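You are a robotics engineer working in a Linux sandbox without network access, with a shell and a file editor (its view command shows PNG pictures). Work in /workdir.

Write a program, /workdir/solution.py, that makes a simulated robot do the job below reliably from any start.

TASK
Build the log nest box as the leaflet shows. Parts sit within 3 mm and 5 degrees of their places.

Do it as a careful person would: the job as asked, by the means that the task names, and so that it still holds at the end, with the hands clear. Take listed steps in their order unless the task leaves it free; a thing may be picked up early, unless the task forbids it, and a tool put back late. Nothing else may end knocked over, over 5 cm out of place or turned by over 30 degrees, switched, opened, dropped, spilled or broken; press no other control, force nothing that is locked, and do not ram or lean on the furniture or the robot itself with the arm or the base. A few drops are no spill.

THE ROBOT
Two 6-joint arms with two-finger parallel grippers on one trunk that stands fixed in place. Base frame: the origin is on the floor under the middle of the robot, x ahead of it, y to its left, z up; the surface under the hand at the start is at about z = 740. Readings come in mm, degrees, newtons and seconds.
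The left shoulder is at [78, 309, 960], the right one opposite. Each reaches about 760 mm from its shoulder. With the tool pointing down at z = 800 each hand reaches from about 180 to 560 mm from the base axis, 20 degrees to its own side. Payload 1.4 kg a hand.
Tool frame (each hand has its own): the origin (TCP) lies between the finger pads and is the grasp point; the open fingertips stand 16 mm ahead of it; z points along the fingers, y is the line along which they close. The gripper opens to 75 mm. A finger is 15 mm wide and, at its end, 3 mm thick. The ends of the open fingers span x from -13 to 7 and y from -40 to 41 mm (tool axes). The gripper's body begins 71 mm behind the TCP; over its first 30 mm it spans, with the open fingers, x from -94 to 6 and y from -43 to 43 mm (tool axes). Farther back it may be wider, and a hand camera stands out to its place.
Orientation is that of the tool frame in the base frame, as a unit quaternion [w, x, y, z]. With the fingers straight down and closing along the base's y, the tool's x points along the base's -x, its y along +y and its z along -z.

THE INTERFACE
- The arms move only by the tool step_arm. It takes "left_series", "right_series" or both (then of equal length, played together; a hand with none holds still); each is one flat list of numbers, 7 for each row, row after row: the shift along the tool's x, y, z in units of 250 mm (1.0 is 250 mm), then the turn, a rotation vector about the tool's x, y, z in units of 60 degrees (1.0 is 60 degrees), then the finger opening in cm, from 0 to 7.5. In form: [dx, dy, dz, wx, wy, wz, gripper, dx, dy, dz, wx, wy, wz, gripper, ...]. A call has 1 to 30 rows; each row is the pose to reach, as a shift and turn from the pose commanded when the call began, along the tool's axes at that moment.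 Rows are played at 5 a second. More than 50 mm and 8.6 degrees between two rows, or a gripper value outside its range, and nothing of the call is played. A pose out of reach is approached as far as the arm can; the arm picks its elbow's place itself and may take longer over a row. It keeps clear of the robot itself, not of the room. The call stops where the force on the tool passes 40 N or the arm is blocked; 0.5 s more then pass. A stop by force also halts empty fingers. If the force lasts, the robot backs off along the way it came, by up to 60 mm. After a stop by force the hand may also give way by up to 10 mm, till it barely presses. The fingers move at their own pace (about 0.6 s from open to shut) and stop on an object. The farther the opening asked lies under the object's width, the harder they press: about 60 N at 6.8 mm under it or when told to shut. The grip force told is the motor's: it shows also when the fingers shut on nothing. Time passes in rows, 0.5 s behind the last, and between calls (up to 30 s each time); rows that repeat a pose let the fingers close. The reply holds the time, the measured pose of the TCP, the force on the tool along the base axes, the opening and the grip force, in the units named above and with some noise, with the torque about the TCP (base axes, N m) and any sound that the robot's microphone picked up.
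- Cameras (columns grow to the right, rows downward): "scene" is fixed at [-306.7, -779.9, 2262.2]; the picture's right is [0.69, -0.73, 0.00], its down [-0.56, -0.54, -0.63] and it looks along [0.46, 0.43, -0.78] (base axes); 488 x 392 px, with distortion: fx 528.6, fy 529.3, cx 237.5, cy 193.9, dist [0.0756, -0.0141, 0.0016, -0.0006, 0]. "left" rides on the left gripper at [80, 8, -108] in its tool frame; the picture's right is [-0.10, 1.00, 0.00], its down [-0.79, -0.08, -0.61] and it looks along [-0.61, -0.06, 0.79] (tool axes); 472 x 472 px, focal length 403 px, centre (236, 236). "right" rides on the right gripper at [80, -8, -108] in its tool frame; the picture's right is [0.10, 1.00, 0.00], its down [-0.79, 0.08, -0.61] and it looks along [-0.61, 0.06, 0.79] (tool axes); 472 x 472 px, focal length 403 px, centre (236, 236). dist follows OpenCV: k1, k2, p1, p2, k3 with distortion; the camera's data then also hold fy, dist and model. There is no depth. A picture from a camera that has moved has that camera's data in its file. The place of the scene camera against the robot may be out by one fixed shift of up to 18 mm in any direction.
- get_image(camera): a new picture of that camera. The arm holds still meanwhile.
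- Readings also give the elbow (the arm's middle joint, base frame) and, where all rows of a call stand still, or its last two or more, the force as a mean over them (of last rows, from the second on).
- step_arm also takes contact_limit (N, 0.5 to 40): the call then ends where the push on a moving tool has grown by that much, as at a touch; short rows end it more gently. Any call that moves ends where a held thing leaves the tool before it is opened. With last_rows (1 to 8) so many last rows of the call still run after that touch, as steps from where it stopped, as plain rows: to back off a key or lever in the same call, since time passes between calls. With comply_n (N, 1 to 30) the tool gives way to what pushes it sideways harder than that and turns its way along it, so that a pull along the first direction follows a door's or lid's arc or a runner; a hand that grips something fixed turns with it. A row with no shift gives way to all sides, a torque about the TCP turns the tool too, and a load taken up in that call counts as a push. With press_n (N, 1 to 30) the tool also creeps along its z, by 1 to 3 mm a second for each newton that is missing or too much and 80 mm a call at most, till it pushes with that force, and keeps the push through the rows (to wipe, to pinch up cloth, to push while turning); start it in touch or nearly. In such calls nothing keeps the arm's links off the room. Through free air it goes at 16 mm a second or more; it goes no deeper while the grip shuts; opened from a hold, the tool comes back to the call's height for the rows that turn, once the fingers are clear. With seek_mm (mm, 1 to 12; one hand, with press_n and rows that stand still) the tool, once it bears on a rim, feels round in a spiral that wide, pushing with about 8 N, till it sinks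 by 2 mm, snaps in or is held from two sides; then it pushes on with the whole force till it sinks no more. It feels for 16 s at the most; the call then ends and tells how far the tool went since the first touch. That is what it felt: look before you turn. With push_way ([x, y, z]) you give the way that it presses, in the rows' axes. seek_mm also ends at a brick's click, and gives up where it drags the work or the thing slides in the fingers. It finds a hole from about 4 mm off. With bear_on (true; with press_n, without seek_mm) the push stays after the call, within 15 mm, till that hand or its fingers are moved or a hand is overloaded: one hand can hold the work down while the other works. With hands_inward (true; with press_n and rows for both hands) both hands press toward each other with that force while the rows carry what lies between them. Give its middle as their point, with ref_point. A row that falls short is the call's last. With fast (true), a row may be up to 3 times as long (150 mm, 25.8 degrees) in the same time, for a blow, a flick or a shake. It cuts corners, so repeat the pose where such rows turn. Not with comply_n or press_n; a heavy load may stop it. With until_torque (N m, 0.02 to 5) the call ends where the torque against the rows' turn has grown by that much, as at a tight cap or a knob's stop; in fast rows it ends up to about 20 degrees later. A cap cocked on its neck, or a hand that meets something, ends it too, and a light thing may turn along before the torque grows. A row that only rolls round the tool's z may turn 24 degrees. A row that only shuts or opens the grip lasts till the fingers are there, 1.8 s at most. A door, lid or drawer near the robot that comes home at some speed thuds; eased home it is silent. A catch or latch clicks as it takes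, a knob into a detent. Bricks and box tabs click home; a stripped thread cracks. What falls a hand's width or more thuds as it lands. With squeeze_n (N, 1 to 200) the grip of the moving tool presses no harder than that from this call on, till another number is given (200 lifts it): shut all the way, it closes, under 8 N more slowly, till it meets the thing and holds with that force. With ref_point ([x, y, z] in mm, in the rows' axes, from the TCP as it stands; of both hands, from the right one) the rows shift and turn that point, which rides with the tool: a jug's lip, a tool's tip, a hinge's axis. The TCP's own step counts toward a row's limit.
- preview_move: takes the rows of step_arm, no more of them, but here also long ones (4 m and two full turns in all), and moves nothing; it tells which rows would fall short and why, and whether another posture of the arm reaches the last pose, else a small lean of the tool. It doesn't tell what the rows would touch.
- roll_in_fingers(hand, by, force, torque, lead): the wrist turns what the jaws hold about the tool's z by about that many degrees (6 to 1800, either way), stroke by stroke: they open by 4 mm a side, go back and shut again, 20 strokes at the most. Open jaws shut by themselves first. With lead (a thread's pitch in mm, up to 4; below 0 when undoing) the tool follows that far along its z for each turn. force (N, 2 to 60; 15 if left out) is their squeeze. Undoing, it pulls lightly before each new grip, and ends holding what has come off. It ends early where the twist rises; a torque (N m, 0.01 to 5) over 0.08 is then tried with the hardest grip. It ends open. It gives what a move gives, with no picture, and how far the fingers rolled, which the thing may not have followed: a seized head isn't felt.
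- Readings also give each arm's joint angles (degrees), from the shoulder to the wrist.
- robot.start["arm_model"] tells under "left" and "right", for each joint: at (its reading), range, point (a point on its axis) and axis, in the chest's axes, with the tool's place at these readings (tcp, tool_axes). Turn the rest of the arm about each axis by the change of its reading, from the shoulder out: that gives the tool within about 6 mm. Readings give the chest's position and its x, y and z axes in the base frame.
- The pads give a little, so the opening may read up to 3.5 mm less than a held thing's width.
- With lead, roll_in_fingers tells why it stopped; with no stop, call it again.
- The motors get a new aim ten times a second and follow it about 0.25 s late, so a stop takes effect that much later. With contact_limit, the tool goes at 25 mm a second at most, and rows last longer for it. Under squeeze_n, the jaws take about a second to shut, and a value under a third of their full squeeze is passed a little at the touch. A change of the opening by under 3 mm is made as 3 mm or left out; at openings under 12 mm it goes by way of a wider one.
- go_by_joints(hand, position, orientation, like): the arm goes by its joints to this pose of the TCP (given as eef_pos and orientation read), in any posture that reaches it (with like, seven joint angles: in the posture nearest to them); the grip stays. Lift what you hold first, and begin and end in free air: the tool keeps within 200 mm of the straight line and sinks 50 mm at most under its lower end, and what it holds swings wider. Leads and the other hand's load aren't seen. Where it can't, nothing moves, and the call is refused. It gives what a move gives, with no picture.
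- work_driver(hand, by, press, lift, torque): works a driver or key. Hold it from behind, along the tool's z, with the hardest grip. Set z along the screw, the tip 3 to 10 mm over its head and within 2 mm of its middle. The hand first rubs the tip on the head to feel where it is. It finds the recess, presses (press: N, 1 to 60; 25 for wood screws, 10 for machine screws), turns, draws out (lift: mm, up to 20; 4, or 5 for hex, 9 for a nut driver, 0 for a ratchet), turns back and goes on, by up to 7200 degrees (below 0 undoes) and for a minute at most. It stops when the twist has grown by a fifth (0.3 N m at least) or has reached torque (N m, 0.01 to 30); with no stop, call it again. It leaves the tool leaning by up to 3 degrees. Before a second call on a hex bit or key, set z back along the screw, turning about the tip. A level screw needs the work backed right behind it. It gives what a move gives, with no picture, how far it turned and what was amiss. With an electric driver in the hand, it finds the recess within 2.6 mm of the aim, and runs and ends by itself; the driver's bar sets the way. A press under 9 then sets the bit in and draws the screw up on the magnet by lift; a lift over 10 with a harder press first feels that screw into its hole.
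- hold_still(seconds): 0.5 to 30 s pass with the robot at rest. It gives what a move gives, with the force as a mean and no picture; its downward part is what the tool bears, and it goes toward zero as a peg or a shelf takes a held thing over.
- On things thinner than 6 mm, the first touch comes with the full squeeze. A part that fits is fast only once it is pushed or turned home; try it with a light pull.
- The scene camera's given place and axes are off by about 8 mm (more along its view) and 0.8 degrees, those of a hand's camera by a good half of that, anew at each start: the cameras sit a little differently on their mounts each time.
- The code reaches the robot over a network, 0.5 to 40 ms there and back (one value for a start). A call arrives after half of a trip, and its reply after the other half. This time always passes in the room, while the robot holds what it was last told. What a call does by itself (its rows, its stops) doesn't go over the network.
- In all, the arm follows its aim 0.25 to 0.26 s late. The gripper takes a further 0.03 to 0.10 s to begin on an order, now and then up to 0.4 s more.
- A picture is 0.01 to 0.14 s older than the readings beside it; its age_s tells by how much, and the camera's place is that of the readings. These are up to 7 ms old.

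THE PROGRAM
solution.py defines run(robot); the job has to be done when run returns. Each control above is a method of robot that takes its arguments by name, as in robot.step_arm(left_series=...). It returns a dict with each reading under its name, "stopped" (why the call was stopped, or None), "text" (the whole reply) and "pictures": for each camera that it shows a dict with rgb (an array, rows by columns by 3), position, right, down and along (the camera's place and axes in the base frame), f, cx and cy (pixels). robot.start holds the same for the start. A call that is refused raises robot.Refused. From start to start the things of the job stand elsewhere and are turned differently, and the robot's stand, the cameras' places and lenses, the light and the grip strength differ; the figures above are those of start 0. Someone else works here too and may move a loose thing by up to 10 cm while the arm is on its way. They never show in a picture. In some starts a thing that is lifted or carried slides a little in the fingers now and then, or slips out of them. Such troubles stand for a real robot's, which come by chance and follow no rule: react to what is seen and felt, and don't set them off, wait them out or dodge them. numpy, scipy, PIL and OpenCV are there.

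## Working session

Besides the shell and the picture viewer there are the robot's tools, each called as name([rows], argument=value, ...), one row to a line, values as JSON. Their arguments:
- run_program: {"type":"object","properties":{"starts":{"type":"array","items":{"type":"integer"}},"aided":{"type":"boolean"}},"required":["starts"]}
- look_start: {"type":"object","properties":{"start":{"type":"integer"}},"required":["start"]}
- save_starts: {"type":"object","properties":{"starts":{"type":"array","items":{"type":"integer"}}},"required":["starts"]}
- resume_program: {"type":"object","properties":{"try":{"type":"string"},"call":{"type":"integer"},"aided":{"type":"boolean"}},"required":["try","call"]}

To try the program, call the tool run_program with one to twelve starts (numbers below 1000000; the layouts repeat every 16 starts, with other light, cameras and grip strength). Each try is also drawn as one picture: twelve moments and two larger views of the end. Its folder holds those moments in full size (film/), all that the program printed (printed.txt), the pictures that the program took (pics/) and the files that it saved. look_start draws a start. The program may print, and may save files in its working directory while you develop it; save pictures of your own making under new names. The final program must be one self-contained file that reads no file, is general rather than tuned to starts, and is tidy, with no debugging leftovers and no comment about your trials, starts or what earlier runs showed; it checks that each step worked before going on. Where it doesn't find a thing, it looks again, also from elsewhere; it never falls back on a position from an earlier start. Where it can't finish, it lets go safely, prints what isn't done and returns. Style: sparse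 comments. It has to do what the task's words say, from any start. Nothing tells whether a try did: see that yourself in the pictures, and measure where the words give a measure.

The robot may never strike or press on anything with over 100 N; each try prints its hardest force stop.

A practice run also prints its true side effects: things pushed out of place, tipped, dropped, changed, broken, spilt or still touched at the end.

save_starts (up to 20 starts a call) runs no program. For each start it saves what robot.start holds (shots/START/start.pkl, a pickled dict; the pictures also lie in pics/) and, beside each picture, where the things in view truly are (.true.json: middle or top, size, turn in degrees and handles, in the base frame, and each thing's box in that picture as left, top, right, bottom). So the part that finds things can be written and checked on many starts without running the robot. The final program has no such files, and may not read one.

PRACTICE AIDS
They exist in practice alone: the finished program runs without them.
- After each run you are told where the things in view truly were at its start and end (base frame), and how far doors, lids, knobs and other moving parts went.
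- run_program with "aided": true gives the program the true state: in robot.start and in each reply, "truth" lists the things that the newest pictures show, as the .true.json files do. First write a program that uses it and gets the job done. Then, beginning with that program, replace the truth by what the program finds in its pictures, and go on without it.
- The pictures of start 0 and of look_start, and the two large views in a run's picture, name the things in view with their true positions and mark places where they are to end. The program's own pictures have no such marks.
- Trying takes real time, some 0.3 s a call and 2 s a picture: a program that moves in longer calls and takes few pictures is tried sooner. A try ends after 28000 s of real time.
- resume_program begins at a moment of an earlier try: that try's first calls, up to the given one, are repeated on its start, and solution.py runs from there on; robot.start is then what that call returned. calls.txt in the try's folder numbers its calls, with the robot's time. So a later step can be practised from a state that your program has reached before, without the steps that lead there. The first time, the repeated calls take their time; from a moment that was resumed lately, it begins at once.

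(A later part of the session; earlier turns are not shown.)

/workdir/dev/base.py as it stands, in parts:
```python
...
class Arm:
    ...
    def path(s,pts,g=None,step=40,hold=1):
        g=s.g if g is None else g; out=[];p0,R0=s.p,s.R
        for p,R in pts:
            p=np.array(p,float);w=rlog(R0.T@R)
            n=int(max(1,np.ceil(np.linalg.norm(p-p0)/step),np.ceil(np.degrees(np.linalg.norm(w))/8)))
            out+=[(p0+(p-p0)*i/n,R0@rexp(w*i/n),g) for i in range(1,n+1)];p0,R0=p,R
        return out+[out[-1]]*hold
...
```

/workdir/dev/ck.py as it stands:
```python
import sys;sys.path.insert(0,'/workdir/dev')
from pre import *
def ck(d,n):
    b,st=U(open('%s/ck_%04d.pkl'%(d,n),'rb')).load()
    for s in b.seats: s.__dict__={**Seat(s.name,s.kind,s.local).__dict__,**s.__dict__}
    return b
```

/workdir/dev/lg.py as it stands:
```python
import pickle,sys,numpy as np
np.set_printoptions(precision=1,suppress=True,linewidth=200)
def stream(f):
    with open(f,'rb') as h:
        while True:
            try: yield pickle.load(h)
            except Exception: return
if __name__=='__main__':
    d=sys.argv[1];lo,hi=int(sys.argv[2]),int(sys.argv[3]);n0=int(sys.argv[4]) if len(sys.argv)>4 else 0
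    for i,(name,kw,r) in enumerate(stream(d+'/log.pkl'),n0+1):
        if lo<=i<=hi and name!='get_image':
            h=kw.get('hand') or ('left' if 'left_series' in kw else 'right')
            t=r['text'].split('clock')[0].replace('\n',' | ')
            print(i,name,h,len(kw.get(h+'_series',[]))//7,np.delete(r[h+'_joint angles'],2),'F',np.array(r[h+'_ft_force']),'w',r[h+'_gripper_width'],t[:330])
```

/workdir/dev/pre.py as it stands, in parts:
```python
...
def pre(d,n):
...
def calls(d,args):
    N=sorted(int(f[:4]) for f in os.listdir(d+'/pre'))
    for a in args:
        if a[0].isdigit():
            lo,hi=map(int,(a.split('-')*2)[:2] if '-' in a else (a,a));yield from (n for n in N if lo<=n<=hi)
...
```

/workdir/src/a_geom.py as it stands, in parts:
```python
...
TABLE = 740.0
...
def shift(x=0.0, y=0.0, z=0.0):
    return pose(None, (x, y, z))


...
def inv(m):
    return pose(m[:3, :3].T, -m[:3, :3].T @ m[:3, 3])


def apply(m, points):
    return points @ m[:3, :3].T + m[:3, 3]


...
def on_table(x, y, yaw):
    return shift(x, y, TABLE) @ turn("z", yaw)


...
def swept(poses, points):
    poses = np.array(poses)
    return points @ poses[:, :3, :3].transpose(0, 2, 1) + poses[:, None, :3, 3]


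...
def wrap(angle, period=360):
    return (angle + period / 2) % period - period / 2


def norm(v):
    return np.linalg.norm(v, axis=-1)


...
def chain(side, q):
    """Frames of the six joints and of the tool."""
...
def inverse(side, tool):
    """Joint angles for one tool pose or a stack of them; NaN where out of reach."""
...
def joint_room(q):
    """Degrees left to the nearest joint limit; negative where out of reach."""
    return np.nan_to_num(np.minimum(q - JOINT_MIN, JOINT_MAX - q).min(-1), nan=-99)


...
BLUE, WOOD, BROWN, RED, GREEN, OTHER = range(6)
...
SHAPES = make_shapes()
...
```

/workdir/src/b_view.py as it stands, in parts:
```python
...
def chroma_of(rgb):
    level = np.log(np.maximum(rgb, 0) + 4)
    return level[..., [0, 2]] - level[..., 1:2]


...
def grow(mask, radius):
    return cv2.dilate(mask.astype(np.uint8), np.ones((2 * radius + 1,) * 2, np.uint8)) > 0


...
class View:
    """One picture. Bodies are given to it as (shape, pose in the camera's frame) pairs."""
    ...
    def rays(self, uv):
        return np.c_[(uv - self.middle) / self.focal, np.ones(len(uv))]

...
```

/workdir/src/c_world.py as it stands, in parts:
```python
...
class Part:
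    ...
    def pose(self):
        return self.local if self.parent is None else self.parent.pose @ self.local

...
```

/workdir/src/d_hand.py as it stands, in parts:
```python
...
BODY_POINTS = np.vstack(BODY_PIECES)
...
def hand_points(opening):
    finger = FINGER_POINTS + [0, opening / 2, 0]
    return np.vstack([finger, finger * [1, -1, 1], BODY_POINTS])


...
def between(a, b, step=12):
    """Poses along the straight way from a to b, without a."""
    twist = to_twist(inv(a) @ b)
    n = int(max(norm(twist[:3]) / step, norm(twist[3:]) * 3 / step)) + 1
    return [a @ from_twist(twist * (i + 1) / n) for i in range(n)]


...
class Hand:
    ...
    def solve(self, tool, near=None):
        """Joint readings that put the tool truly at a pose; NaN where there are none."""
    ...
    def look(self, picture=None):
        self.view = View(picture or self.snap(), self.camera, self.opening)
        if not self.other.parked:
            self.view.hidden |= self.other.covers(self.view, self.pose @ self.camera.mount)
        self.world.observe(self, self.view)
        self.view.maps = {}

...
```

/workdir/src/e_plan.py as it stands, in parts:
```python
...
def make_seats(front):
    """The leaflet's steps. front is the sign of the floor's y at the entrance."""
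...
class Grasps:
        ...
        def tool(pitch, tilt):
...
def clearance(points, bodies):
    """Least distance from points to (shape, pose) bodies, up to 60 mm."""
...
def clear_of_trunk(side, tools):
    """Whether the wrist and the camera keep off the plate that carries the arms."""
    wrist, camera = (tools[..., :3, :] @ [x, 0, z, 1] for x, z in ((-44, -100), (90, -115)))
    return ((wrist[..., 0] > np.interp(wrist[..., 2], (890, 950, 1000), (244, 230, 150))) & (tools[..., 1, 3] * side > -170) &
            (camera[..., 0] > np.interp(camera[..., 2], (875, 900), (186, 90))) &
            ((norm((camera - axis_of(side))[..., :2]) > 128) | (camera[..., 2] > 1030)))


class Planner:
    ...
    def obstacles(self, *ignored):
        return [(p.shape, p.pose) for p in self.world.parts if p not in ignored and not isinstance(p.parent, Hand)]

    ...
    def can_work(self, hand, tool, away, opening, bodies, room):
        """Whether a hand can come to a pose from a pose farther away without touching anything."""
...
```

```bash
cd /workdir && cat > dev/col.py <<'E'
import sys;sys.path.insert(0,'/workdir/dev')
from ck import *
def mode(c,r=.05):
    H,a,b=np.histogram2d(*c.T,bins=100,range=[[-1,1],[-1,1]]);H=cv2.GaussianBlur(H,(0,0),1.2);i,j=np.unravel_index(H.argmax(),H.shape);m=np.array([a[i],b[j]])+.01
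    return np.median(c[norm(c-m)<r],0)
if __name__=='__main__':
  for d in sys.argv[1:]:
    out={}
    for n in calls(d,['1-19']):
        h,pic=pre(d,n);v=View(pic,h.camera,h.opening);eye=h.pose@h.camera.mount;ch=chroma_of(cv2.GaussianBlur(v.rgb,(0,0),.8))
        uv=np.argwhere(~v.hidden)[::7,::-1];r=v.rays(uv)@eye[:3,:3].T;p=eye[:3,3]+r*(TABLE-eye[2,3])/r[:,2:];ok=(p[:,0]>330)&(p[:,0]<650)&(abs(p[:,1])<600)
        c=ch[uv[ok,1],uv[ok,0]];t=mode(c[c[:,1]-c[:,0]>0]);w=mode(c[c[:,1]-c[:,0]<-.1]);f=np.median(ch[~grow(~v.hidden,12)],0)
        out.setdefault(h.name,[]).append(np.r_[t,w,f,t-f,h.camera.cast_sum/h.camera.cast_weight,(v.colour[uv[ok,1],uv[ok,0]]==BLUE).mean()])
    for k,v in out.items():
        m=np.mean(v,0);print(d[5:].ljust(11),k[0],'table',m[:2],'sd',np.std(v,0)[:2],'wood',m[2:4],'finger',m[4:6],'t-f',m[6:8],'cast',v[-1][8:10],'blue %.2f'%m[10])
E
python3 dev/col.py runs/013* runs/015*
```

```text
013_start0  l table [-0.28  0.23] sd [0.   0.01] wood [ 0.08 -0.15] finger [-0.1   0.09] t-f [-0.18  0.14] cast [ 0.   -0.01] blue 0.61
013_start0  r table [-0.24  0.19] sd [0. 0.] wood [ 0.13 -0.2 ] finger [ 0.   -0.01] t-f [-0.24  0.21] cast [ 0.04 -0.04] blue 0.73
013_start1  l table [-0.27  0.21] sd [0.01 0.  ] wood [ 0.05 -0.15] finger [-0.06  0.08] t-f [-0.21  0.13] cast [ 0.01 -0.02] blue 0.65
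013_start1  r table [-0.24  0.18] sd [0.01 0.01] wood [ 0.15 -0.15] finger [ 0.03 -0.05] t-f [-0.27  0.23] cast [ 0.04 -0.05] blue 0.67
013_start2  l table [-0.31  0.24] sd [0. 0.] wood [ 0.06 -0.2 ] finger [-0.11  0.1 ] t-f [-0.2   0.15] cast [-0.03  0.01] blue 0.67
013_start2  r table [-0.36  0.28] sd [0.01 0.  ] wood [ 0.11 -0.08] finger [-0.07  0.02] t-f [-0.29  0.26] cast [-0.08  0.05] blue 0.56
013_start5  l table [-0.31  0.22] sd [0.01 0.01] wood [ 0.16 -0.22] finger [-0.08  0.03] t-f [-0.23  0.19] cast [-0.03 -0.01] blue 0.55
013_start5  r table [-0.29  0.13] sd [0.01 0.16] wood [ 0.19 -0.15] finger [ 0.01 -0.05] t-f [-0.3   0.18] cast [ 0. -0.] blue 0.49
013_start7  l table [-0.2   0.16] sd [0. 0.] wood [ 0.1  -0.21] finger [-0.02  0.01] t-f [-0.19  0.15] cast [ 0.08 -0.07] blue 0.75
013_start7  r table [-0.21  0.16] sd [0. 0.] wood [ 0.14 -0.19] finger [ 0.05 -0.06] t-f [-0.26  0.23] cast [ 0.07 -0.07] blue 0.70
013_start9  l table [-0.34  0.24] sd [0.01 0.01] wood [ 0.05 -0.22] finger [-0.11  0.07] t-f [-0.23  0.17] cast [-0.06  0.01] blue 0.68
013_start9  r table [-0.34  0.25] sd [0.01 0.01] wood [ 0.14 -0.13] finger [-0.07 -0.01] t-f [-0.27  0.26] cast [-0.06  0.02] blue 0.53
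015_start10 l table [-0.24  0.19] sd [0.   0.01] wood [ 0.09 -0.19] finger [-0.08  0.07] t-f [-0.16  0.11] cast [ 0.04 -0.05] blue 0.62
015_start10 r table [-0.29  0.19] sd [0. 0.] wood [ 0.14 -0.13] finger [-0.03 -0.02] t-f [-0.26  0.21] cast [-0.01 -0.04] blue 0.62
015_start11 l table [-0.26  0.19] sd [0. 0.] wood [ 0.16 -0.19] finger [-0.09  0.05] t-f [-0.17  0.14] cast [ 0.02 -0.05] blue 0.57
015_start11 r table [-0.24  0.17] sd [0.01 0.  ] wood [ 0.14 -0.22] finger [-0.01 -0.01] t-f [-0.23  0.19] cast [ 0.04 -0.05] blue 0.72
015_start12 l table [-0.26  0.17] sd [0.01 0.01] wood [ 0.06 -0.19] finger [-0.1   0.07] t-f [-0.15  0.1 ] cast [ 0.02 -0.06] blue 0.70
015_start12 r table [-0.26  0.18] sd [0.   0.01] wood [ 0.09 -0.17] finger [-0.03 -0.03] t-f [-0.23  0.2 ] cast [ 0.02 -0.05] blue 0.68
015_start13 l table [-0.24  0.21] sd [0.   0.01] wood [ 0.21 -0.2 ] finger [-0.02  0.03] t-f [-0.22  0.17] cast [ 0.05 -0.03] blue 0.49
015_start13 r table [-0.27  0.2 ] sd [0.01 0.02] wood [ 0.12 -0.19] finger [-0.02  0.  ] t-f [-0.24  0.2 ] cast [ 0.02 -0.03] blue 0.70
015_start14 l table [-0.25  0.18] sd [0. 0.] wood [ 0.22 -0.21] finger [-0.04  0.01] t-f [-0.21  0.17] cast [ 0.03 -0.05] blue 0.58
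015_start14 r table [-0.25  0.19] sd [0. 0.] wood [ 0.42 -0.19] finger [ 0.01 -0.03] t-f [-0.25  0.22] cast [ 0.04 -0.04] blue 0.62
015_start15 l table [-0.27  0.18] sd [0.01 0.01] wood [ 0.12 -0.22] finger [-0.02 -0.02] t-f [-0.24  0.21] cast [ 0.02 -0.04] blue 0.56
015_start15 r table [-0.12  0.1 ] sd [0.01 0.01] wood [ 0.2  -0.31] finger [ 0.14 -0.14] t-f [-0.26  0.24] cast [0. 0.] blue 0.01
015_start3  l table [-0.3   0.23] sd [0.   0.01] wood [ 0.11 -0.11] finger [-0.12  0.13] t-f [-0.17  0.1 ] cast [-0.02  0.  ] blue 0.56
015_start3  r table [-0.25  0.2 ] sd [0. 0.] wood [ 0.14 -0.14] finger [-0.01  0.02] t-f [-0.24  0.17] cast [ 0.03 -0.03] blue 0.64
015_start4  l table [-0.27  0.2 ] sd [0.01 0.01] wood [ 0.17 -0.18] finger [-0.03  0.03] t-f [-0.23  0.18] cast [ 0.02 -0.03] blue 0.58
015_start4  r table [-0.3  0.2] sd [0.01 0.01] wood [ 0.1  -0.21] finger [-0.02 -0.04] t-f [-0.28  0.25] cast [-0.02 -0.03] blue 0.67
015_start6  l table [-0.29  0.2 ] sd [0.   0.01] wood [ 0.06 -0.2 ] finger [-0.11  0.08] t-f [-0.18  0.11] cast [-0.01 -0.03] blue 0.72
015_start6  r table [-0.28  0.23] sd [0.   0.01] wood [ 0.21 -0.09] finger [-0.04  0.05] t-f [-0.24  0.18] cast [0.01 0.  ] blue 0.54
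015_start8  l table [-0.24  0.2 ] sd [0.01 0.01] wood [ 0.11 -0.23] finger [-0.03  0.05] t-f [-0.22  0.15] cast [ 0.04 -0.04] blue 0.66
015_start8  r table [-0.28  0.24] sd [0.01 0.01] wood [ 0.14 -0.15] finger [0.   0.01] t-f [-0.29  0.24] cast [-0.    0.01] blue 0.57
```

```bash
cd /workdir && awk '$1>=281 && $1<=290' runs/015_start4/notes.txt | cut -c1-150; awk '$1>=283 && $1<=289' runs/015_start4/moves.txt | cut -c1-150; grep -h -B3 "pinch width.*tilt -\?[2-6][0-9]" runs/01[235]*/notes.txt | grep "at grasp\|pinch" | awk '/at grasp/{l=$0} /pinch/{print l, "|", $4,$6,$8}' | cut -c1-100; python3 dev/pre.py runs/015_start4 283-290 cols=3 sc=1 | cut -c1-150
```

```text
281 released [ 0.5  0.7 -0.6  0.5 -0.1 -0.2] roll -0.2 q 0.70/0.80 229 None
281 sits? short log 6 [ 0.8  1.1 -0.6  0.8  0.8 -0.2] roll -0.2 q 0.80 229
281 checkpoint t=1565 cpu=51 clock=485
281 --- long log 7 plans 0
281 relocate long [716.4  62.8 753.9] ('left', 40, 17.9)
284 approach long miss [ 0.6 -0.6 -0.5 -0.   0.1  0.1] seen 279 q 0.94 0.97
285 at grasp [ 1.8 -3.5  1.6  0.1  0.3 -0.1]
286 at grasp [ 2.6 -6.7  0.8  0.3  0.1 -0.2]
287 pinch width 0.0 tilt 40 pitch 21
290 checkpoint t=1603 cpu=52 clock=501
290 --- long log 7 plans 0
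290 relocate long [725.5 266.4 754.1] ('left', 22, 13.0)
283 left 20.111 63.509 61.603 13.462 84.915 -73.399 20.141 64.018 60.866 13.867 84.959 -73.422 0.013 0.303 -0.464 0.224 0.017 0.007 3.2 -2.0 -0.3
285 left 21.045 81.468 34.959 22.748 85.725 -72.748 20.843 81.127 33.853 23.386 85.22 -72.981 0.017 0.355 -0.532 0.269 0.024 -0.001 -6.0 2.1 1.5
286 left 20.82 80.682 35.315 22.44 85.454 -72.909 20.894 82.542 30.59 24.996 85.499 -73.026 0.017 0.355 -0.532 0.269 0.024 -0.001 4.6 -1.9 -1.3
287 left 20.82 80.682 35.315 22.44 85.454 -72.909 20.923 82.377 30.707 23.697 85.632 -73.106 0.017 0.355 -0.532 0.269 0.024 -0.001 1.4 -0.4 -0.4
288 left 20.82 80.682 35.315 22.44 85.454 -72.909 20.936 82.346 30.793 23.641 85.641 -73.096 0.017 0.355 -0.532 0.269 0.024 -0.001 -0.2 -0.5 -0.1
289 left 19.995 62.768 60.999 12.434 84.867 -73.994 20.251 64.165 61.401 12.047 85.513 -73.751 0.017 0.355 -0.532 0.269 0.024 -0.001 5.4 -2.4 -1.6
73 at grasp [ 0.1  2.8  0.9 -0.4  0.2  0.2] | 12.6 -22 33
307 at grasp [-1.5  0.8  1.2 -0.1 -0.4  0.5] | 17.2 -28 15
292 at grasp [-0.4 -3.2  2.   0.4  0.   0.1] | 16.7 40 15
337 at grasp [-0.8 -2.5  1.2  0.2 -0.  -0.2] | 16.7 46 15
371 at grasp [-1.7  0.7 -0.6  0.  -0.1  0. ] | 17.1 22 27
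368 at grasp [ 0.2  1.2  0.  -0.1 -0.   0. ] | 17.4 22 15
89 at grasp [ 1.5 -1.4  0.3  0.3  0.1  0.1] | 17.3 40 27
343 at grasp [ 3.  -4.4  3.1  0.5  0.2 -0.3] | 16.6 28 33
458 at grasp [ 1.   6.   2.8 -0.5  0.3  0. ] | 0.0 -46 15
466 at grasp [-2.7 -2.8 -2.  -0.   0.1  0.2] | 0.0 -46 27
477 at grasp [ 0.3  6.1 -4.  -0.4 -0.1  0.1] | 0.0 52 15
491 at grasp [-1.  -2.1 -3.1 -0.1 -0.1  0.3] | 0.0 -46 15
501 at grasp [-3.4 -2.1 -0.3  0.2 -0.2 -0.1] | 0.3 -52 15
509 at grasp [-0.  -4.7 -1.9  0.2  0.   0.1] | 0.0 -52 15
517 at grasp [-1.7 -6.2 -3.5  0.3  0.2 -0. ] | 0.0 -52 15
282 at grasp [-1.8  0.8  1.3  0.1 -0.6  0.4] | 17.2 -28 15
112 at grasp [-1.6  1.5  1.8 -0.1 -0.1 -0.2] | 17.0 -28 21
332 at grasp [ 2.3 -4.7  3.7  0.3  0.1 -0.4] | 17.1 28 15
93 at grasp [-1.8  1.  -0.4 -0.1 -0.3  0.2] | 17.0 -22 15
300 at grasp [ 0.9 -3.7  2.4  0.5 -0.2 -0.1] | 16.6 34 15
421 at grasp [-0.1 -2.   0.9  0.3  0.1 -0.4] | 16.6 34 27
286 at grasp [ 2.6 -6.7  0.8  0.3  0.1 -0.2] | 0.0 40 21
296 at grasp [ 5.4 -0.9  3.8  0.3  0.4 -0.2] | 16.7 22 39
385 at grasp [-0.8 -2.2  3.3  0.3 -0.1  0.1] | 17.4 22 15
284 t 0.2 q 0.97 tool [-0.7  1.2 -0.2 -0.2 -0.1 -0.1]
290 t 0.4 q 0.00 tool [0. 0. 0. 0. 0. 0.] -roof[ 683. -261.] -long[717.  63.]
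```

View /workdir/v/a.png

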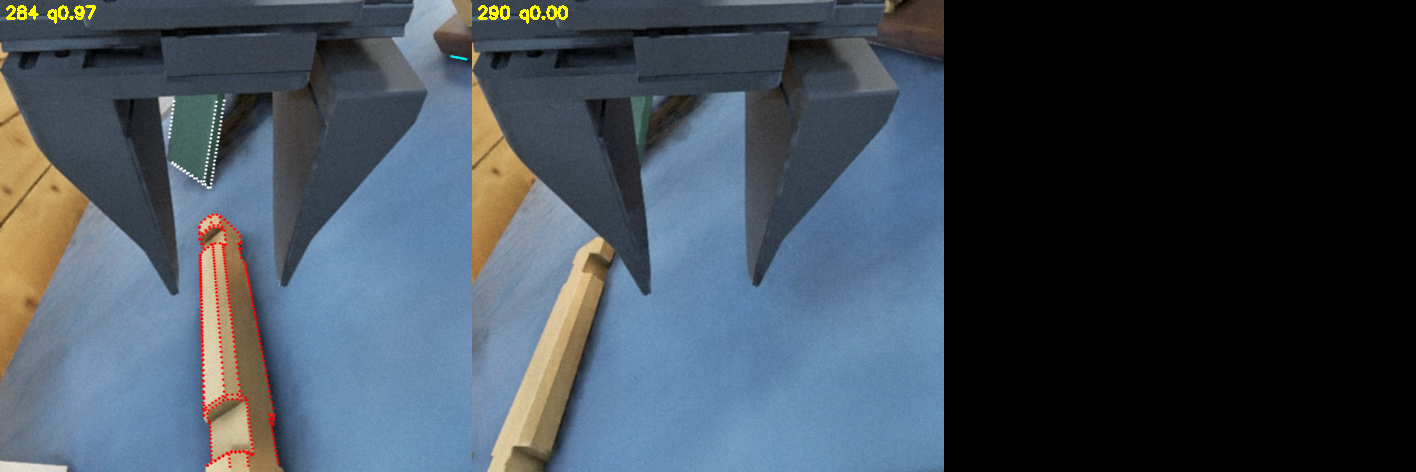

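```bash
cd /workdir && awk '$1>=80' runs/015_start3/notes.txt | cut -c1-150; cat > /tmp/t.py <<'E'
import sys;sys.path.insert(0,'/workdir/dev')
from ck import *
h,pic=pre('runs/015_start3',91);h.look(pic);w=h.world;P=Planner(w,[h,h.other]);part=h.held;tool=inv(part.local);print(tool.round(2))
spots,room=P.spots(part,());q=inverse(h.side,spots@tool);ok=(joint_room(q)>8)&clear_of_trunk(h.side,spots@tool);print(len(spots),ok.sum())
bodies=P.obstacles(part)
for k in np.flatnonzero(ok)[::ok.sum()//10]:
    t=spots[k]@tool;away=t@shift(z=-55);pts=swept([away,*between(away,t,18)],hand_points(32));body=pts[:,-len(BODY_POINTS):];e=np.array([h.solve(t),h.solve(away)]);el,wr=chain(h.side,e[0])[2:4]
    print(spots[k][:2,3],joint_room(e),'%.1f %.1f z %.1f'%(clearance(pts,bodies),clearance(body,bodies),body[...,2].min()),clearance(np.linspace(el[:3,3],wr[:3,3],9),bodies),P.can_work(h,t,away,32,bodies,5))
E
python3 /tmp/t.py
```

```text
81 slid floor True [392.2  64.2 755. ] -88.79387178408408 goal [385.  60.] -90.0 0
81 checkpoint t=365 cpu=25 clock=128
81 relocate ridge [669.4  21.8 748.8] ('right', 0, 7.0)
84 approach ridge miss [5.5 0.5 2.6 0.2 0.6 0.1] seen 258 q 0.93 0.97
86 approach ridge miss [ 1.4  1.6  0.8 -0.1  0.1 -0.2] seen 239 q 0.92 0.97
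87 at grasp [ 3.1  0.4  1.7 -0.1  0.2 -0.1]
88 at grasp [-1.1  0.1 -1.1  0.2 -0.  -0. ]
89 pinch width 13.2 tilt 0 pitch 45
91 in hand [-0.5 -0.1  0.3 -0.1 -0.4  0. ] seen 155 q 0.79 w 13.0
91 GiveUp: a part could not be set down
95 END t=447 cpu=29
[[ 0.7  -0.   -0.71 29.35]
 [ 0.   -1.    0.    0.08]
 [-0.71 -0.   -0.7  17.47]
 [ 0.    0.    0.    1.  ]]
11190 2090
[245.  35.] [17.66 12.65] -0.0 -0.0 z 749.9 60.0 False
[ 495. -445.] [38.35 36.29] 11.8 11.8 z 749.9 60.0 False
[ 535. -475.] [42.85 32.99] -0.1 -0.1 z 749.9 60.0 False
[ 555. -455.] [46.29 36.11] -4.5 -4.5 z 749.9 60.0 False
[ 575. -475.] [21.96 17.13] -24.2 -24.2 z 749.9 60.0 False
[585. -25.] [37.53 36.19] 9.1 22.8 z 749.9 60.0 False
[595. 135.] [11.09 26.59] -11.2 -11.2 z 749.9 60.0 False
[ 615. -485.] [39.72 38.05] 7.2 7.2 z 749.9 60.0 False
[ 625. -435.] [37.43 35.71] -37.7 -37.7 z 749.9 60.0 False
[ 635. -375.] [46.17 44.29] 31.9 31.9 z 749.9 60.0 False
```

```bash
cd /workdir && python3 dev/dr.py runs/015_start{4,6,8,10,11,12,13,14,15}; python3 dev/dr.py runs/015_start10 v | head -18 | sed 's/array//g' | cut -c1-150
```

```text
015_start4 end 12:-0.1,-0.2,-0.1
015_start6 end 12:1.0,0.0,-0.1 13:1.2,0.3,-0.2 14:1.4,0.5,-0.1 15:1.5,0.8,0.4 16:1.3,-0.4,1.6 17:0.6,0.0,0.3
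015_start8 end 12:0.9,0.0,-0.3 13:0.9,0.2,-0.1 14:0.9,0.7,-0.0 15:1.4,0.3,0.2 16:1.8,-0.3,0.5 17:2.0,-0.5,-1.2
015_start10 end 12:-0.1,-0.3,-0.2 13:1.6,-0.2,-0.0 14:1.3,0.4,0.3 15:1.7,-0.1,0.2 16:0.8,0.2,1.2 17:1.9,-0.1,-1.2
015_start11 end 12:0.5,-0.5,0.0 13:0.8,0.1,-0.2 14:1.3,-0.4,-0.4 15:1.6,-0.1,0.3 16:0.7,-1.1,1.7 17:0.7,-0.9,0.2
015_start12 end 12:1.4,-0.2,-0.2 13:0.8,-0.1,-0.4 14:1.2,0.5,-0.1 15:2.1,0.6,-0.1 16:1.0,-0.2,0.5 17:1.1,0.7,0.0
015_start13 end 12:1.4,-0.2,-0.4 13:0.9,0.8,0.2 14:0.9,0.0,0.1 15:1.3,0.9,0.3 16:0.6,-0.1,1.5 17:1.8,0.1,0.1
015_start14 end 12:1.1,0.5,-0.1 13:-0.0,0.6,0.1 14:0.3,1.0,0.2 15:0.7,1.0,0.4 16:0.1,0.1,1.7 17:-0.6,0.8,-0.0
015_start15 end 12:1.0,-0.8,-0.3
long left 58 above [ 0.3 -0.1]±[1.  0.9] down [ 0.2 -0. ]±[0.6 0.4] rel-down [-0.   0.1]±[0.6 0.2] end-rel [0.3 0.1]±[0.4 0.2] end-below [-0.1  0.1]±[0.4 0.3]
long right 12 above [0.7 0.1]±[0.9 0.8] down [-0.  -0.2]±[0.7 0.4] rel-down [0.1 0. ]±[0.4 0.2] end-rel [0.3 0.1]±[0.2 0.3] end-below [-0.2 -0.1]±[0.5 0.3]
short left 2 above [-1.   0.9]±[1.  0.5] down [0.2 0.1]±[0.4 0. ] rel-down [-0.1  0. ]±[0.  0.1] end-rel [0.3 0. ]±[0.3 0.1] end-below [0.2 0.2]±[0.6 0.1]
short right 52 above [ 0.4 -0. ]±[1.  0.9] down [ 0.5 -0.4]±[0.5 0.5] rel-down [-0.1  0.3]±[0.2 0.3] end-rel [0.4 0. ]±[0.3 0.3] end-below [ 0.5 -0.2]±[0.3 0.3]
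gable left 12 above [0.3 0.3]±[0.9 1. ] down [1.  0.4]±[0.4 0.6] rel-down [-0.1 -0.1]±[0.5 0.6] end-rel [0.3 0.2]±[0.3 0.4] end-below [0.3 0.4]±[0.4 0.3]
gable right 2 above [-0.1 -0.2]±[0.6 0.1] down [1.1 0.7]±[0.1 0.7] rel-down [-0.7 -0.6]±[0.3 0.4] end-rel [1.1 0.1]±[0.4 0. ] end-below [0.7 0.2]±[0.2 0. ]
ridge left 2 above [0.4 0.4]±[0.5 0.8] down [-0.2 -0. ]±[0.3 0.3] rel-down [-0.2  0.1]±[1.3 0.1] end-rel [1.1 0. ]±[1.5 0. ] end-below [-0.6 -0.2]±[0.1 0.3]
ridge right 4 above [0.7 0.9]±[1.1 1. ] down [ 0.3 -0.3]±[0.1 0.4] rel-down [0.5 0. ]±[0.7 0.2] end-rel [ 0.1 -0.1]±[0.3 0.4] end-below [-0.3 -0.8]±[0.5 0.1]
roof left 7 above [0.8 0.2]±[1.  0.8] down [1.2 0.5]±[0.6 0.8] rel-down [-0.1 -0. ]±[0.2 0.2] end-rel [-0.  -0.4]±[0.3 0.8] end-below [-0.2 -0.4]±[0.7 0.3]
015_start10 long right 0 [-0.2  0.3] [-1.1 -0.2] [-0.4  0. ] [-0.2 -0. ] [0. 0.]
015_start10 long right 1 [-0.8 -1. ] [-0.8 -0.3] [-0.2 -0.2] [0.1 0.4] [0. 0.]
015_start10 short right 2 [1.3 1.3] [ 0.6 -0.3] [ 0.4 -0.1] [ 0.7 -0.1] [-0.   0.2]
015_start10 short right 3 [-0.5 -1.7] [ 0.1 -0.6] [ 0.2 -0.2] [ 0.9 -0.1] [-0.   0.2]
015_start10 long left 4 [-0.1  0.3] [ 0.7 -0.5] [ 0.3 -0.1] [ 0.9 -0. ] [ 0.8 -0.1]
015_start10 long left 5 [1.1 0.1] [0.4 0.5] [0.5 0.5] [0.9 0.8] [ 0.8 -0.1]
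015_start10 short right 6 [1.4 0. ] [ 0.4 -0.3] [ 0.6 -0.2] [0.9 0.4] [0.9 0.4]
015_start10 short right 7 [1.1 1.1] [ 0.8 -0.1] [ 0.8 -0. ] [1.2 0.2] [0.9 0.4]
015_start10 long right 8 [1.8 0.7] [-0.1 -0.8] [-0.2 -0.5] [ 0.1 -0.3] [1.1 0.3]
015_start10 long left 9 [0.1 0.7] [0.2 0.5] [0.6 0.7] [0.9 0.7] [1.1 0.3]
015_start10 short right 10 [-0.  0.] [ 0.8 -0.4] [ 1.  -0.1] [0.8 0.6] [0.5 0.2]
015_start10 short right 11 [ 0.2 -1.1] [-0.2 -1. ] [ 0.1 -0.6] [ 0.5 -0.3] [0.5 0.2]
015_start10 long left 12 [-0.9 -0.9] [ 0.1 -0.1] [-0.5  0.1] [-0.1 -0.3] [0.7 0.2]
015_start10 long left 13 [-0.2 -0.5] [0.6 0.2] [ 1.4 -0.1] [ 1.6 -0.2] [0.7 0.2]
015_start10 gable left 14 [ 0.6 -0.6] [1.4 0.2] [0.3 0.1] [1.3 0.4] [ 0.7 -0.3]
015_start10 gable right 15 [ 0.4 -0.1] [1.1 0. ] [ 0.1 -0.2] [ 1.7 -0.1] [ 0.7 -0.3]
015_start10 ridge left 16 [ 0.9 -0.4] [0.1 0.3] [1.2 0.3] [0.8 0.2] [1.5 0.2]
015_start10 roof left 17 [ 1.1 -0.3] [1.6 1.2] [1.4 1.2] [ 1.9 -0.1] [1.5 0.2]
```

```bash
cd /workdir && cat > dev/tt.py <<'E'
# true movement of each built part (base axes) from 'down' to 'released' to the next seatings, against the true floor
import sys,re;sys.path.insert(0,'/workdir/dev')
from vw import *
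K={'long log':'long','short log':'short','holed gable':'gable','plain gable':'gable','nest box floor':'floor'}
S=make_seats(1);R={}
for d in sys.argv[1:]:
    N=[l.split() for l in open(d+'/notes.txt')];ev=[];dn=None
    for w in N:
        if w[1:2]==['down']: dn=int(w[0])
        if w[1:2]==['released']: ev.append((dn,int(w[0])))
    want={n for e in ev for n in e};T={}
    for i,(name,kw,o) in enumerate(stream(d+'/log.pkl')):
        if i+1 in want:
            f=[t for t in o['truth'] if t['name']=='nest box floor']
            if not f: continue
            F=on_table(*f[0]['centre'][:2],wrap(f[0]['yaw']-45,180)+45);T[i+1]={'F':np.array(f[0]['centre'][:2])}
            for t in o['truth']:
                for j,s in enumerate(S):
                    e=np.array(t['centre'])-apply(F@s.local,SHAPES[s.kind].centre)
                    if s.kind==K.get(t['name']) and norm(e)<6: T[i+1][j]=e[:2]
    seen=set()
    for k,(a,b) in enumerate(ev):
        if a not in T or b not in T: continue
        new=[j for j in T[b] if j!='F' and j not in seen];seen|=set(T[b])
        if len(new)!=1 or new[0] not in T[a]: continue
        j=new[0];kind=S[j].kind;add=lambda k,v:R.setdefault((kind,k),[]).append(v)
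        below=[T[b][i] for i in range(2*(j//2)-2,2*(j//2)) if i in T[b]]
        if len(below)==2 or j<2: add('rel-below',T[b][j]-(np.mean(below,0) if below else 0))
        add('rel-down',T[b][j]-T[a][j]);add('floor rel-down',T[b]['F']-T[a]['F'])
        if k+1<len(ev) and ev[k+1][0] in T:
            n=T[ev[k+1][0]];add('floor next-rel',n['F']-T[b]['F'])
            if j in n: add('next-rel',n[j]-T[b][j])
        if k and ev[k-1][1] in T:
            p=T[ev[k-1][1]];c=[T[a][i]-p[i] for i in p if i!='F' and i in T[a]]
            if c: add('others by this',np.mean(c,0))
for k,v in sorted(R.items()): print(k,len(v),np.mean(v,0),'±',np.std(v,0)/len(v)**.5)
E
python3 dev/tt.py runs/015_start{4,6,8,10,11,12,13,14,15}; echo; python3 dev/tt.py runs/013_start{0,1,5,7,9} | grep below
```

```text
('gable', 'floor next-rel') 8 [0. 0.] ± [0. 0.]
('gable', 'floor rel-down') 8 [0. 0.] ± [0. 0.]
('gable', 'next-rel') 7 [ 0.1 -0.4] ± [0.1 0.4]
('gable', 'others by this') 8 [-0.  0.] ± [0. 0.]
('gable', 'rel-below') 8 [-0.1  0.4] ± [0.2 0.2]
('gable', 'rel-down') 8 [ 0.  -0.2] ± [0.2 0.2]
('long', 'floor next-rel') 68 [ 0. -0.] ± [0. 0.]
('long', 'floor rel-down') 70 [0. 0.] ± [0. 0.]
('long', 'next-rel') 68 [-0.  0.] ± [0.1 0.1]
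('long', 'others by this') 61 [0.  0.1] ± [0.  0.1]
('long', 'rel-below') 70 [ 0.1 -0.1] ± [0.1 0.1]
('long', 'rel-down') 70 [0.1 0. ] ± [0. 0.]
('short', 'floor next-rel') 54 [0. 0.] ± [0. 0.]
('short', 'floor rel-down') 54 [0. 0.] ± [0. 0.]
('short', 'next-rel') 54 [0.  0.1] ± [0.1 0.1]
('short', 'others by this') 54 [-0. -0.] ± [0. 0.]
('short', 'rel-below') 54 [ 0.2 -0. ] ± [0.1 0.1]
('short', 'rel-down') 54 [0. 0.] ± [0. 0.]

('gable', 'rel-below') 5 [ 0.3 -0.2] ± [0.1 0.5]
('long', 'rel-below') 40 [ 0.5 -0.1] ± [0.1 0.1]
('short', 'rel-below') 30 [0.3 0.1] ± [0.1 0.1]
```

```bash
cd /workdir && wc -l src/*.py && cat src/a_geom.py
```

```text
   247 src/a_geom.py
   343 src/b_view.py
   446 src/c_world.py
   181 src/d_hand.py
   296 src/e_plan.py
   730 src/f_task.py
  2243 total
"""Builds the log nest box with two arms, guided by the hand cameras.

Lengths are in mm and angles in degrees. Poses are 4 x 4 matrices.
"""
import itertools

import cv2
import numpy as np
from scipy.spatial import ConvexHull
from scipy.spatial.transform import Rotation

cv2.setNumThreads(1)
RNG = np.random.default_rng(0)
RAD = np.pi / 180
TABLE = 740.0
SIDE = {"left": 1, "right": -1}


# ---------------------------------------------------------------- poses

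def pose(rotation=None, position=(0, 0, 0)):
    m = np.eye(4)
    m[:3, 3] = position
    if rotation is not None:
        m[:3, :3] = rotation
    return m


def shift(x=0.0, y=0.0, z=0.0):
    return pose(None, (x, y, z))


def turn(axis, angle):
    i, j = {"x": (1, 2), "y": (2, 0), "z": (0, 1)}[axis]
    m = np.eye(4)
    m[i, i] = m[j, j] = np.cos(angle * RAD)
    m[j, i] = np.sin(angle * RAD)
    m[i, j] = -m[j, i]
    return m


def inv(m):
    return pose(m[:3, :3].T, -m[:3, :3].T @ m[:3, 3])


def apply(m, points):
    return points @ m[:3, :3].T + m[:3, 3]


def from_twist(t):
    return pose(cv2.Rodrigues(np.asarray(t[3:], float) * RAD)[0], t[:3])


def to_twist(m):
    return np.r_[m[:3, 3], Rotation.from_matrix(m[:3, :3]).as_rotvec() / RAD]


def adjoint(m):
    """Carries a twist in the frame m over to the frame that m is given in."""
    r = m[:3, :3]
    return np.block([[r, np.cross(m[:3, 3], r.T).T * RAD], [np.zeros((3, 3)), r]])


def on_table(x, y, yaw):
    return shift(x, y, TABLE) @ turn("z", yaw)


def poses_of(rotations, positions):
    poses = np.tile(np.eye(4), (len(positions), 1, 1))
    poses[:, :3, :3], poses[:, :3, 3] = rotations.as_matrix(), positions
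    return poses


def swept(poses, points):
    poses = np.array(poses)
    return points @ poses[:, :3, :3].transpose(0, 2, 1) + poses[:, None, :3, 3]


def heading(m):
    return np.arctan2(m[1, 0], m[0, 0]) / RAD


def wrap(angle, period=360):
    return (angle + period / 2) % period - period / 2


def norm(v):
    return np.linalg.norm(v, axis=-1)


def square_root(covariance):
    values, vectors = np.linalg.eigh(covariance)
    return vectors * np.sqrt(np.maximum(values, 0))


# ---------------------------------------------------------------- arm kinematics

DOWN = np.diag([-1.0, 1, -1, 1])
FOREARM, FOREARM_BEND = np.hypot(245, 60), np.arctan2(60, 245) / RAD
JOINT_MIN = np.array([-100, -40, 26, -84, 15, -113.0])
JOINT_MAX = np.array([68, 112, 160, 85, 165, 113.0])


def axis_of(side):
    return np.array([60.0, 300 * side, 960])


def chain(side, q):
    """Frames of the six joints and of the tool."""
    j1 = pose(None, axis_of(side)) @ turn("z", -q[0] * side)
    j2 = j1 @ shift(20) @ turn("y", q[1])
    j3 = j2 @ shift(z=264) @ turn("y", q[2] - 90)
    j4 = j3 @ shift(245, 0, 60) @ turn("y", q[3] - 90)
    j5 = j4 @ shift(z=-74) @ turn("x", (q[4] - 90) * side)
    j6 = j5 @ turn("z", q[5] * side)
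    return j1, j2, j3, j4, j5, j6, j6 @ DOWN @ shift(44, 0, 166.3)


def forward(side, q):
    return chain(side, q)[6]


def jacobian(side, q):
    """Twist of the tool, in its own axes, per degree of each joint."""
    *joints, tool = chain(side, q)
    axes = np.array([j[:3, k] * s for j, k, s in zip(joints, (2, 1, 1, 1, 0, 2), (-side, 1, 1, 1, side, side))])
    levers = tool[:3, 3] - np.array([j[:3, 3] for j in joints])
    return np.hstack([np.cross(axes, levers) * RAD @ tool[:3, :3], axes @ tool[:3, :3]]).T


def inverse(side, tool):
    """Joint angles for one tool pose or a stack of them; NaN where out of reach."""
    w = tool[..., :3, 3] - 44 * tool[..., :3, 0] - 166.3 * tool[..., :3, 2] - axis_of(side)
    swing = np.arctan2(w[..., 1], w[..., 0])
    c, s, r = np.cos(swing)[..., None], np.sin(swing)[..., None], tool[..., :3, :3] * [-1, 1, -1]
    out, across = c * r[..., 0, :] + s * r[..., 1, :], c * r[..., 1, :] - s * r[..., 0, :]
    pitch = np.arctan2(out[..., 2], r[..., 2, 2])
    x, z = np.hypot(w[..., 0], w[..., 1]) - 20 + 74 * np.sin(pitch), w[..., 2] + 74 * np.cos(pitch)
    cosine = (x * x + z * z - 264 ** 2 - FOREARM ** 2) / (2 * 264 * FOREARM)
    bend = np.where(np.abs(cosine) < 1, np.arccos(np.clip(cosine, -1, 1)), np.nan)
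    q2 = (np.arctan2(x, z) - np.arctan2(FOREARM * np.sin(bend), 264 + FOREARM * cosine)) / RAD
    q3 = bend / RAD + FOREARM_BEND
    return np.stack([-swing * side / RAD, q2, q3, 180 + pitch / RAD - q2 - q3,
                     90 - np.arcsin(np.clip(across[..., 2], -1, 1)) * side / RAD,
                     np.arctan2(across[..., 0], across[..., 1]) * side / RAD], -1)


def joint_room(q):
    """Degrees left to the nearest joint limit; negative where out of reach."""
    return np.nan_to_num(np.minimum(q - JOINT_MIN, JOINT_MAX - q).min(-1), nan=-99)


# ---------------------------------------------------------------- shapes of the parts

BLUE, WOOD, BROWN, RED, GREEN, OTHER = range(6)
LONG_NOTCH, SHORT_NOTCH, NOTCH_WIDTH = 62.0, 52.0, 19.2


def planes_of(hull):
    return hull.equations[np.unique(hull.equations.round(4) + 0.0, axis=0, return_index=True)[1]]


class Shape:
    """A part as coloured convex pieces: x along it, z up from its underside."""

    def __init__(self, pieces):
        self.pieces, edges = [], []
        for colour, corners in pieces:
            hull = ConvexHull(corners)
            self.pieces.append((colour, corners, planes_of(hull)))
            normal = hull.equations[:, :3]
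            for f, neighbours in enumerate(hull.neighbors):
                for k, g in enumerate(neighbours):
                    if g > f and normal[f] @ normal[g] < 0.97:
                        edges.append([*corners[np.delete(hull.simplices[f], k)], normal[f], normal[g]])
        self.edges = np.array(edges)
        hull = ConvexHull(np.vstack([corners for _, corners in pieces]))
        self.corners, self.hull = hull.points[hull.vertices], planes_of(hull)
        self.size = np.ptp(self.corners, axis=0)
        self.centre = (self.corners.min(0) + self.corners.max(0)) / 2
        length = norm(self.edges[:, 1] - self.edges[:, 0])
        picks = self.edges[RNG.choice(len(length), 150, p=length / length.sum())]
        along = RNG.random((150, 1))
        skin, outward = picks[:, 0] * along + picks[:, 1] * (1 - along), picks[:, 2] + picks[:, 3]
        outward /= norm(outward)[:, None]
        self.skin = np.vstack([self.corners, skin])
        self.inner = (skin - 3 * outward)[:70]
        depth = [(self.inner @ planes[:, :3].T + planes[:, 3]).max(1) for _, _, planes in self.pieces]
        self.inner_colour = np.array([colour for colour, _ in pieces])[np.argmin(depth, 0)]
        outer = skin + 5 * outward
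        self.outer = np.maximum(outer[self.distance(outer) > 2.5][:50], [-999, -999, 0])

    def distance(self, points):
        return (points @ self.hull[:, :3].T + self.hull[:, 3]).max(-1)


def box(xs, ys, zs):
    return np.array(list(itertools.product(xs, ys, zs)), float)


def bar(start, end, width=18.0, height=28.0):
    """A piece of a log: eight-sided, with bevelled ends."""
    rim = np.array([(width / 2, height / 2 - 4), (width / 2 - 4, height / 2)])
    rings = [(x, rim) for x in (start + 1.05, end - 1.05)] + [(x, rim * (1 - 2 / np.array([width, height]))) for x in (start, end)]
    return np.array([(x, s * y, height / 2 + t * z) for x, ring in rings for y, z in ring for s in (-1, 1) for t in (-1, 1)])


def both_ends(*pieces):
    return [piece * [s, 1, 1] for piece in pieces for s in (-1, 1)]


def log_pieces(length, notch):
    a, b = notch - NOTCH_WIDTH / 2, notch + NOTCH_WIDTH / 2
    return [bar(-a, a)] + both_ends(bar(b, length / 2), box((a - 1.05, b + 1.05), (-9, 9), (7.3, 20.7)))


def make_shapes():
    a, b = SHORT_NOTCH - NOTCH_WIDTH / 2, SHORT_NOTCH + NOTCH_WIDTH / 2
    shoulder = np.array([(x, y, z) for x, z in ((8.7, 7), (75, 7), (75, 17.6), (8.7, 64.3)) for y in (-9, 9)], float)
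    gable = [box((-a, a), (-9, 9), (0, 7)), box((-8.7, 8.7), (-9, 9), (7, 51.2))]
    gable += both_ends(shoulder, box((b + 0.6, 75), (-9, 9), (0, 7)))
    ridge = [bar(-52.4, 52.4, 14, 17.6)] + both_ends(bar(71.6, 87.5, 14, 17.6), box((52, 72), (-7, 7), (7.4, 17.6)))
    plate = np.vstack([box((-84.9, 84.9), (-94.6, 94.6), (1, 14.9)), box((-83.9, 83.9), (-93.6, 93.6), (0, 15.9))])
    sills = [np.maximum(p - [0, 0, 14], [-999, -999, 0]) + [0, s * LONG_NOTCH, 16]
             for p in log_pieces(150, SHORT_NOTCH) for s in (-1, 1)]
    slope = np.array([(x, y, z) for y, z in ((0, 57.6), (82, 0), (82, 8.7), (0, 65.9)) for x in (-100, 100)], float)
    return {
        "long": Shape([(WOOD, p) for p in log_pieces(175, LONG_NOTCH)]),
        "short": Shape([(WOOD, p) for p in log_pieces(150, SHORT_NOTCH)]),
        "gable": Shape([(WOOD, p) for p in gable]),
        "ridge": Shape([(RED, p) for p in ridge]),
        "floor": Shape([(BROWN, plate)] + [(WOOD, p) for p in sills]),
        "roof": Shape([(RED, box((-100, 100), (-6.9, 6.9), (59.4, 84.8))), (GREEN, slope), (GREEN, slope * [1, -1, 1])]),
    }


SHAPES = make_shapes()
KIT = {"floor": 1, "long": 8, "short": 6, "gable": 2, "ridge": 1, "roof": 1}
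ROLLS = {"floor": (0,), "long": (0, 90), "short": (0, 90), "gable": (0, 90), "ridge": (0, 90, 180), "roof": (0,)}


def resting(kind, roll):
    """Pose of a part at the origin of the table: upright, or rolled over by 90 or 180 degrees."""
    size = SHAPES[kind].size
    return shift(z=size[1 if roll == 90 else 2] / 2) @ turn("x", roll) @ shift(z=-size[2] / 2)
```

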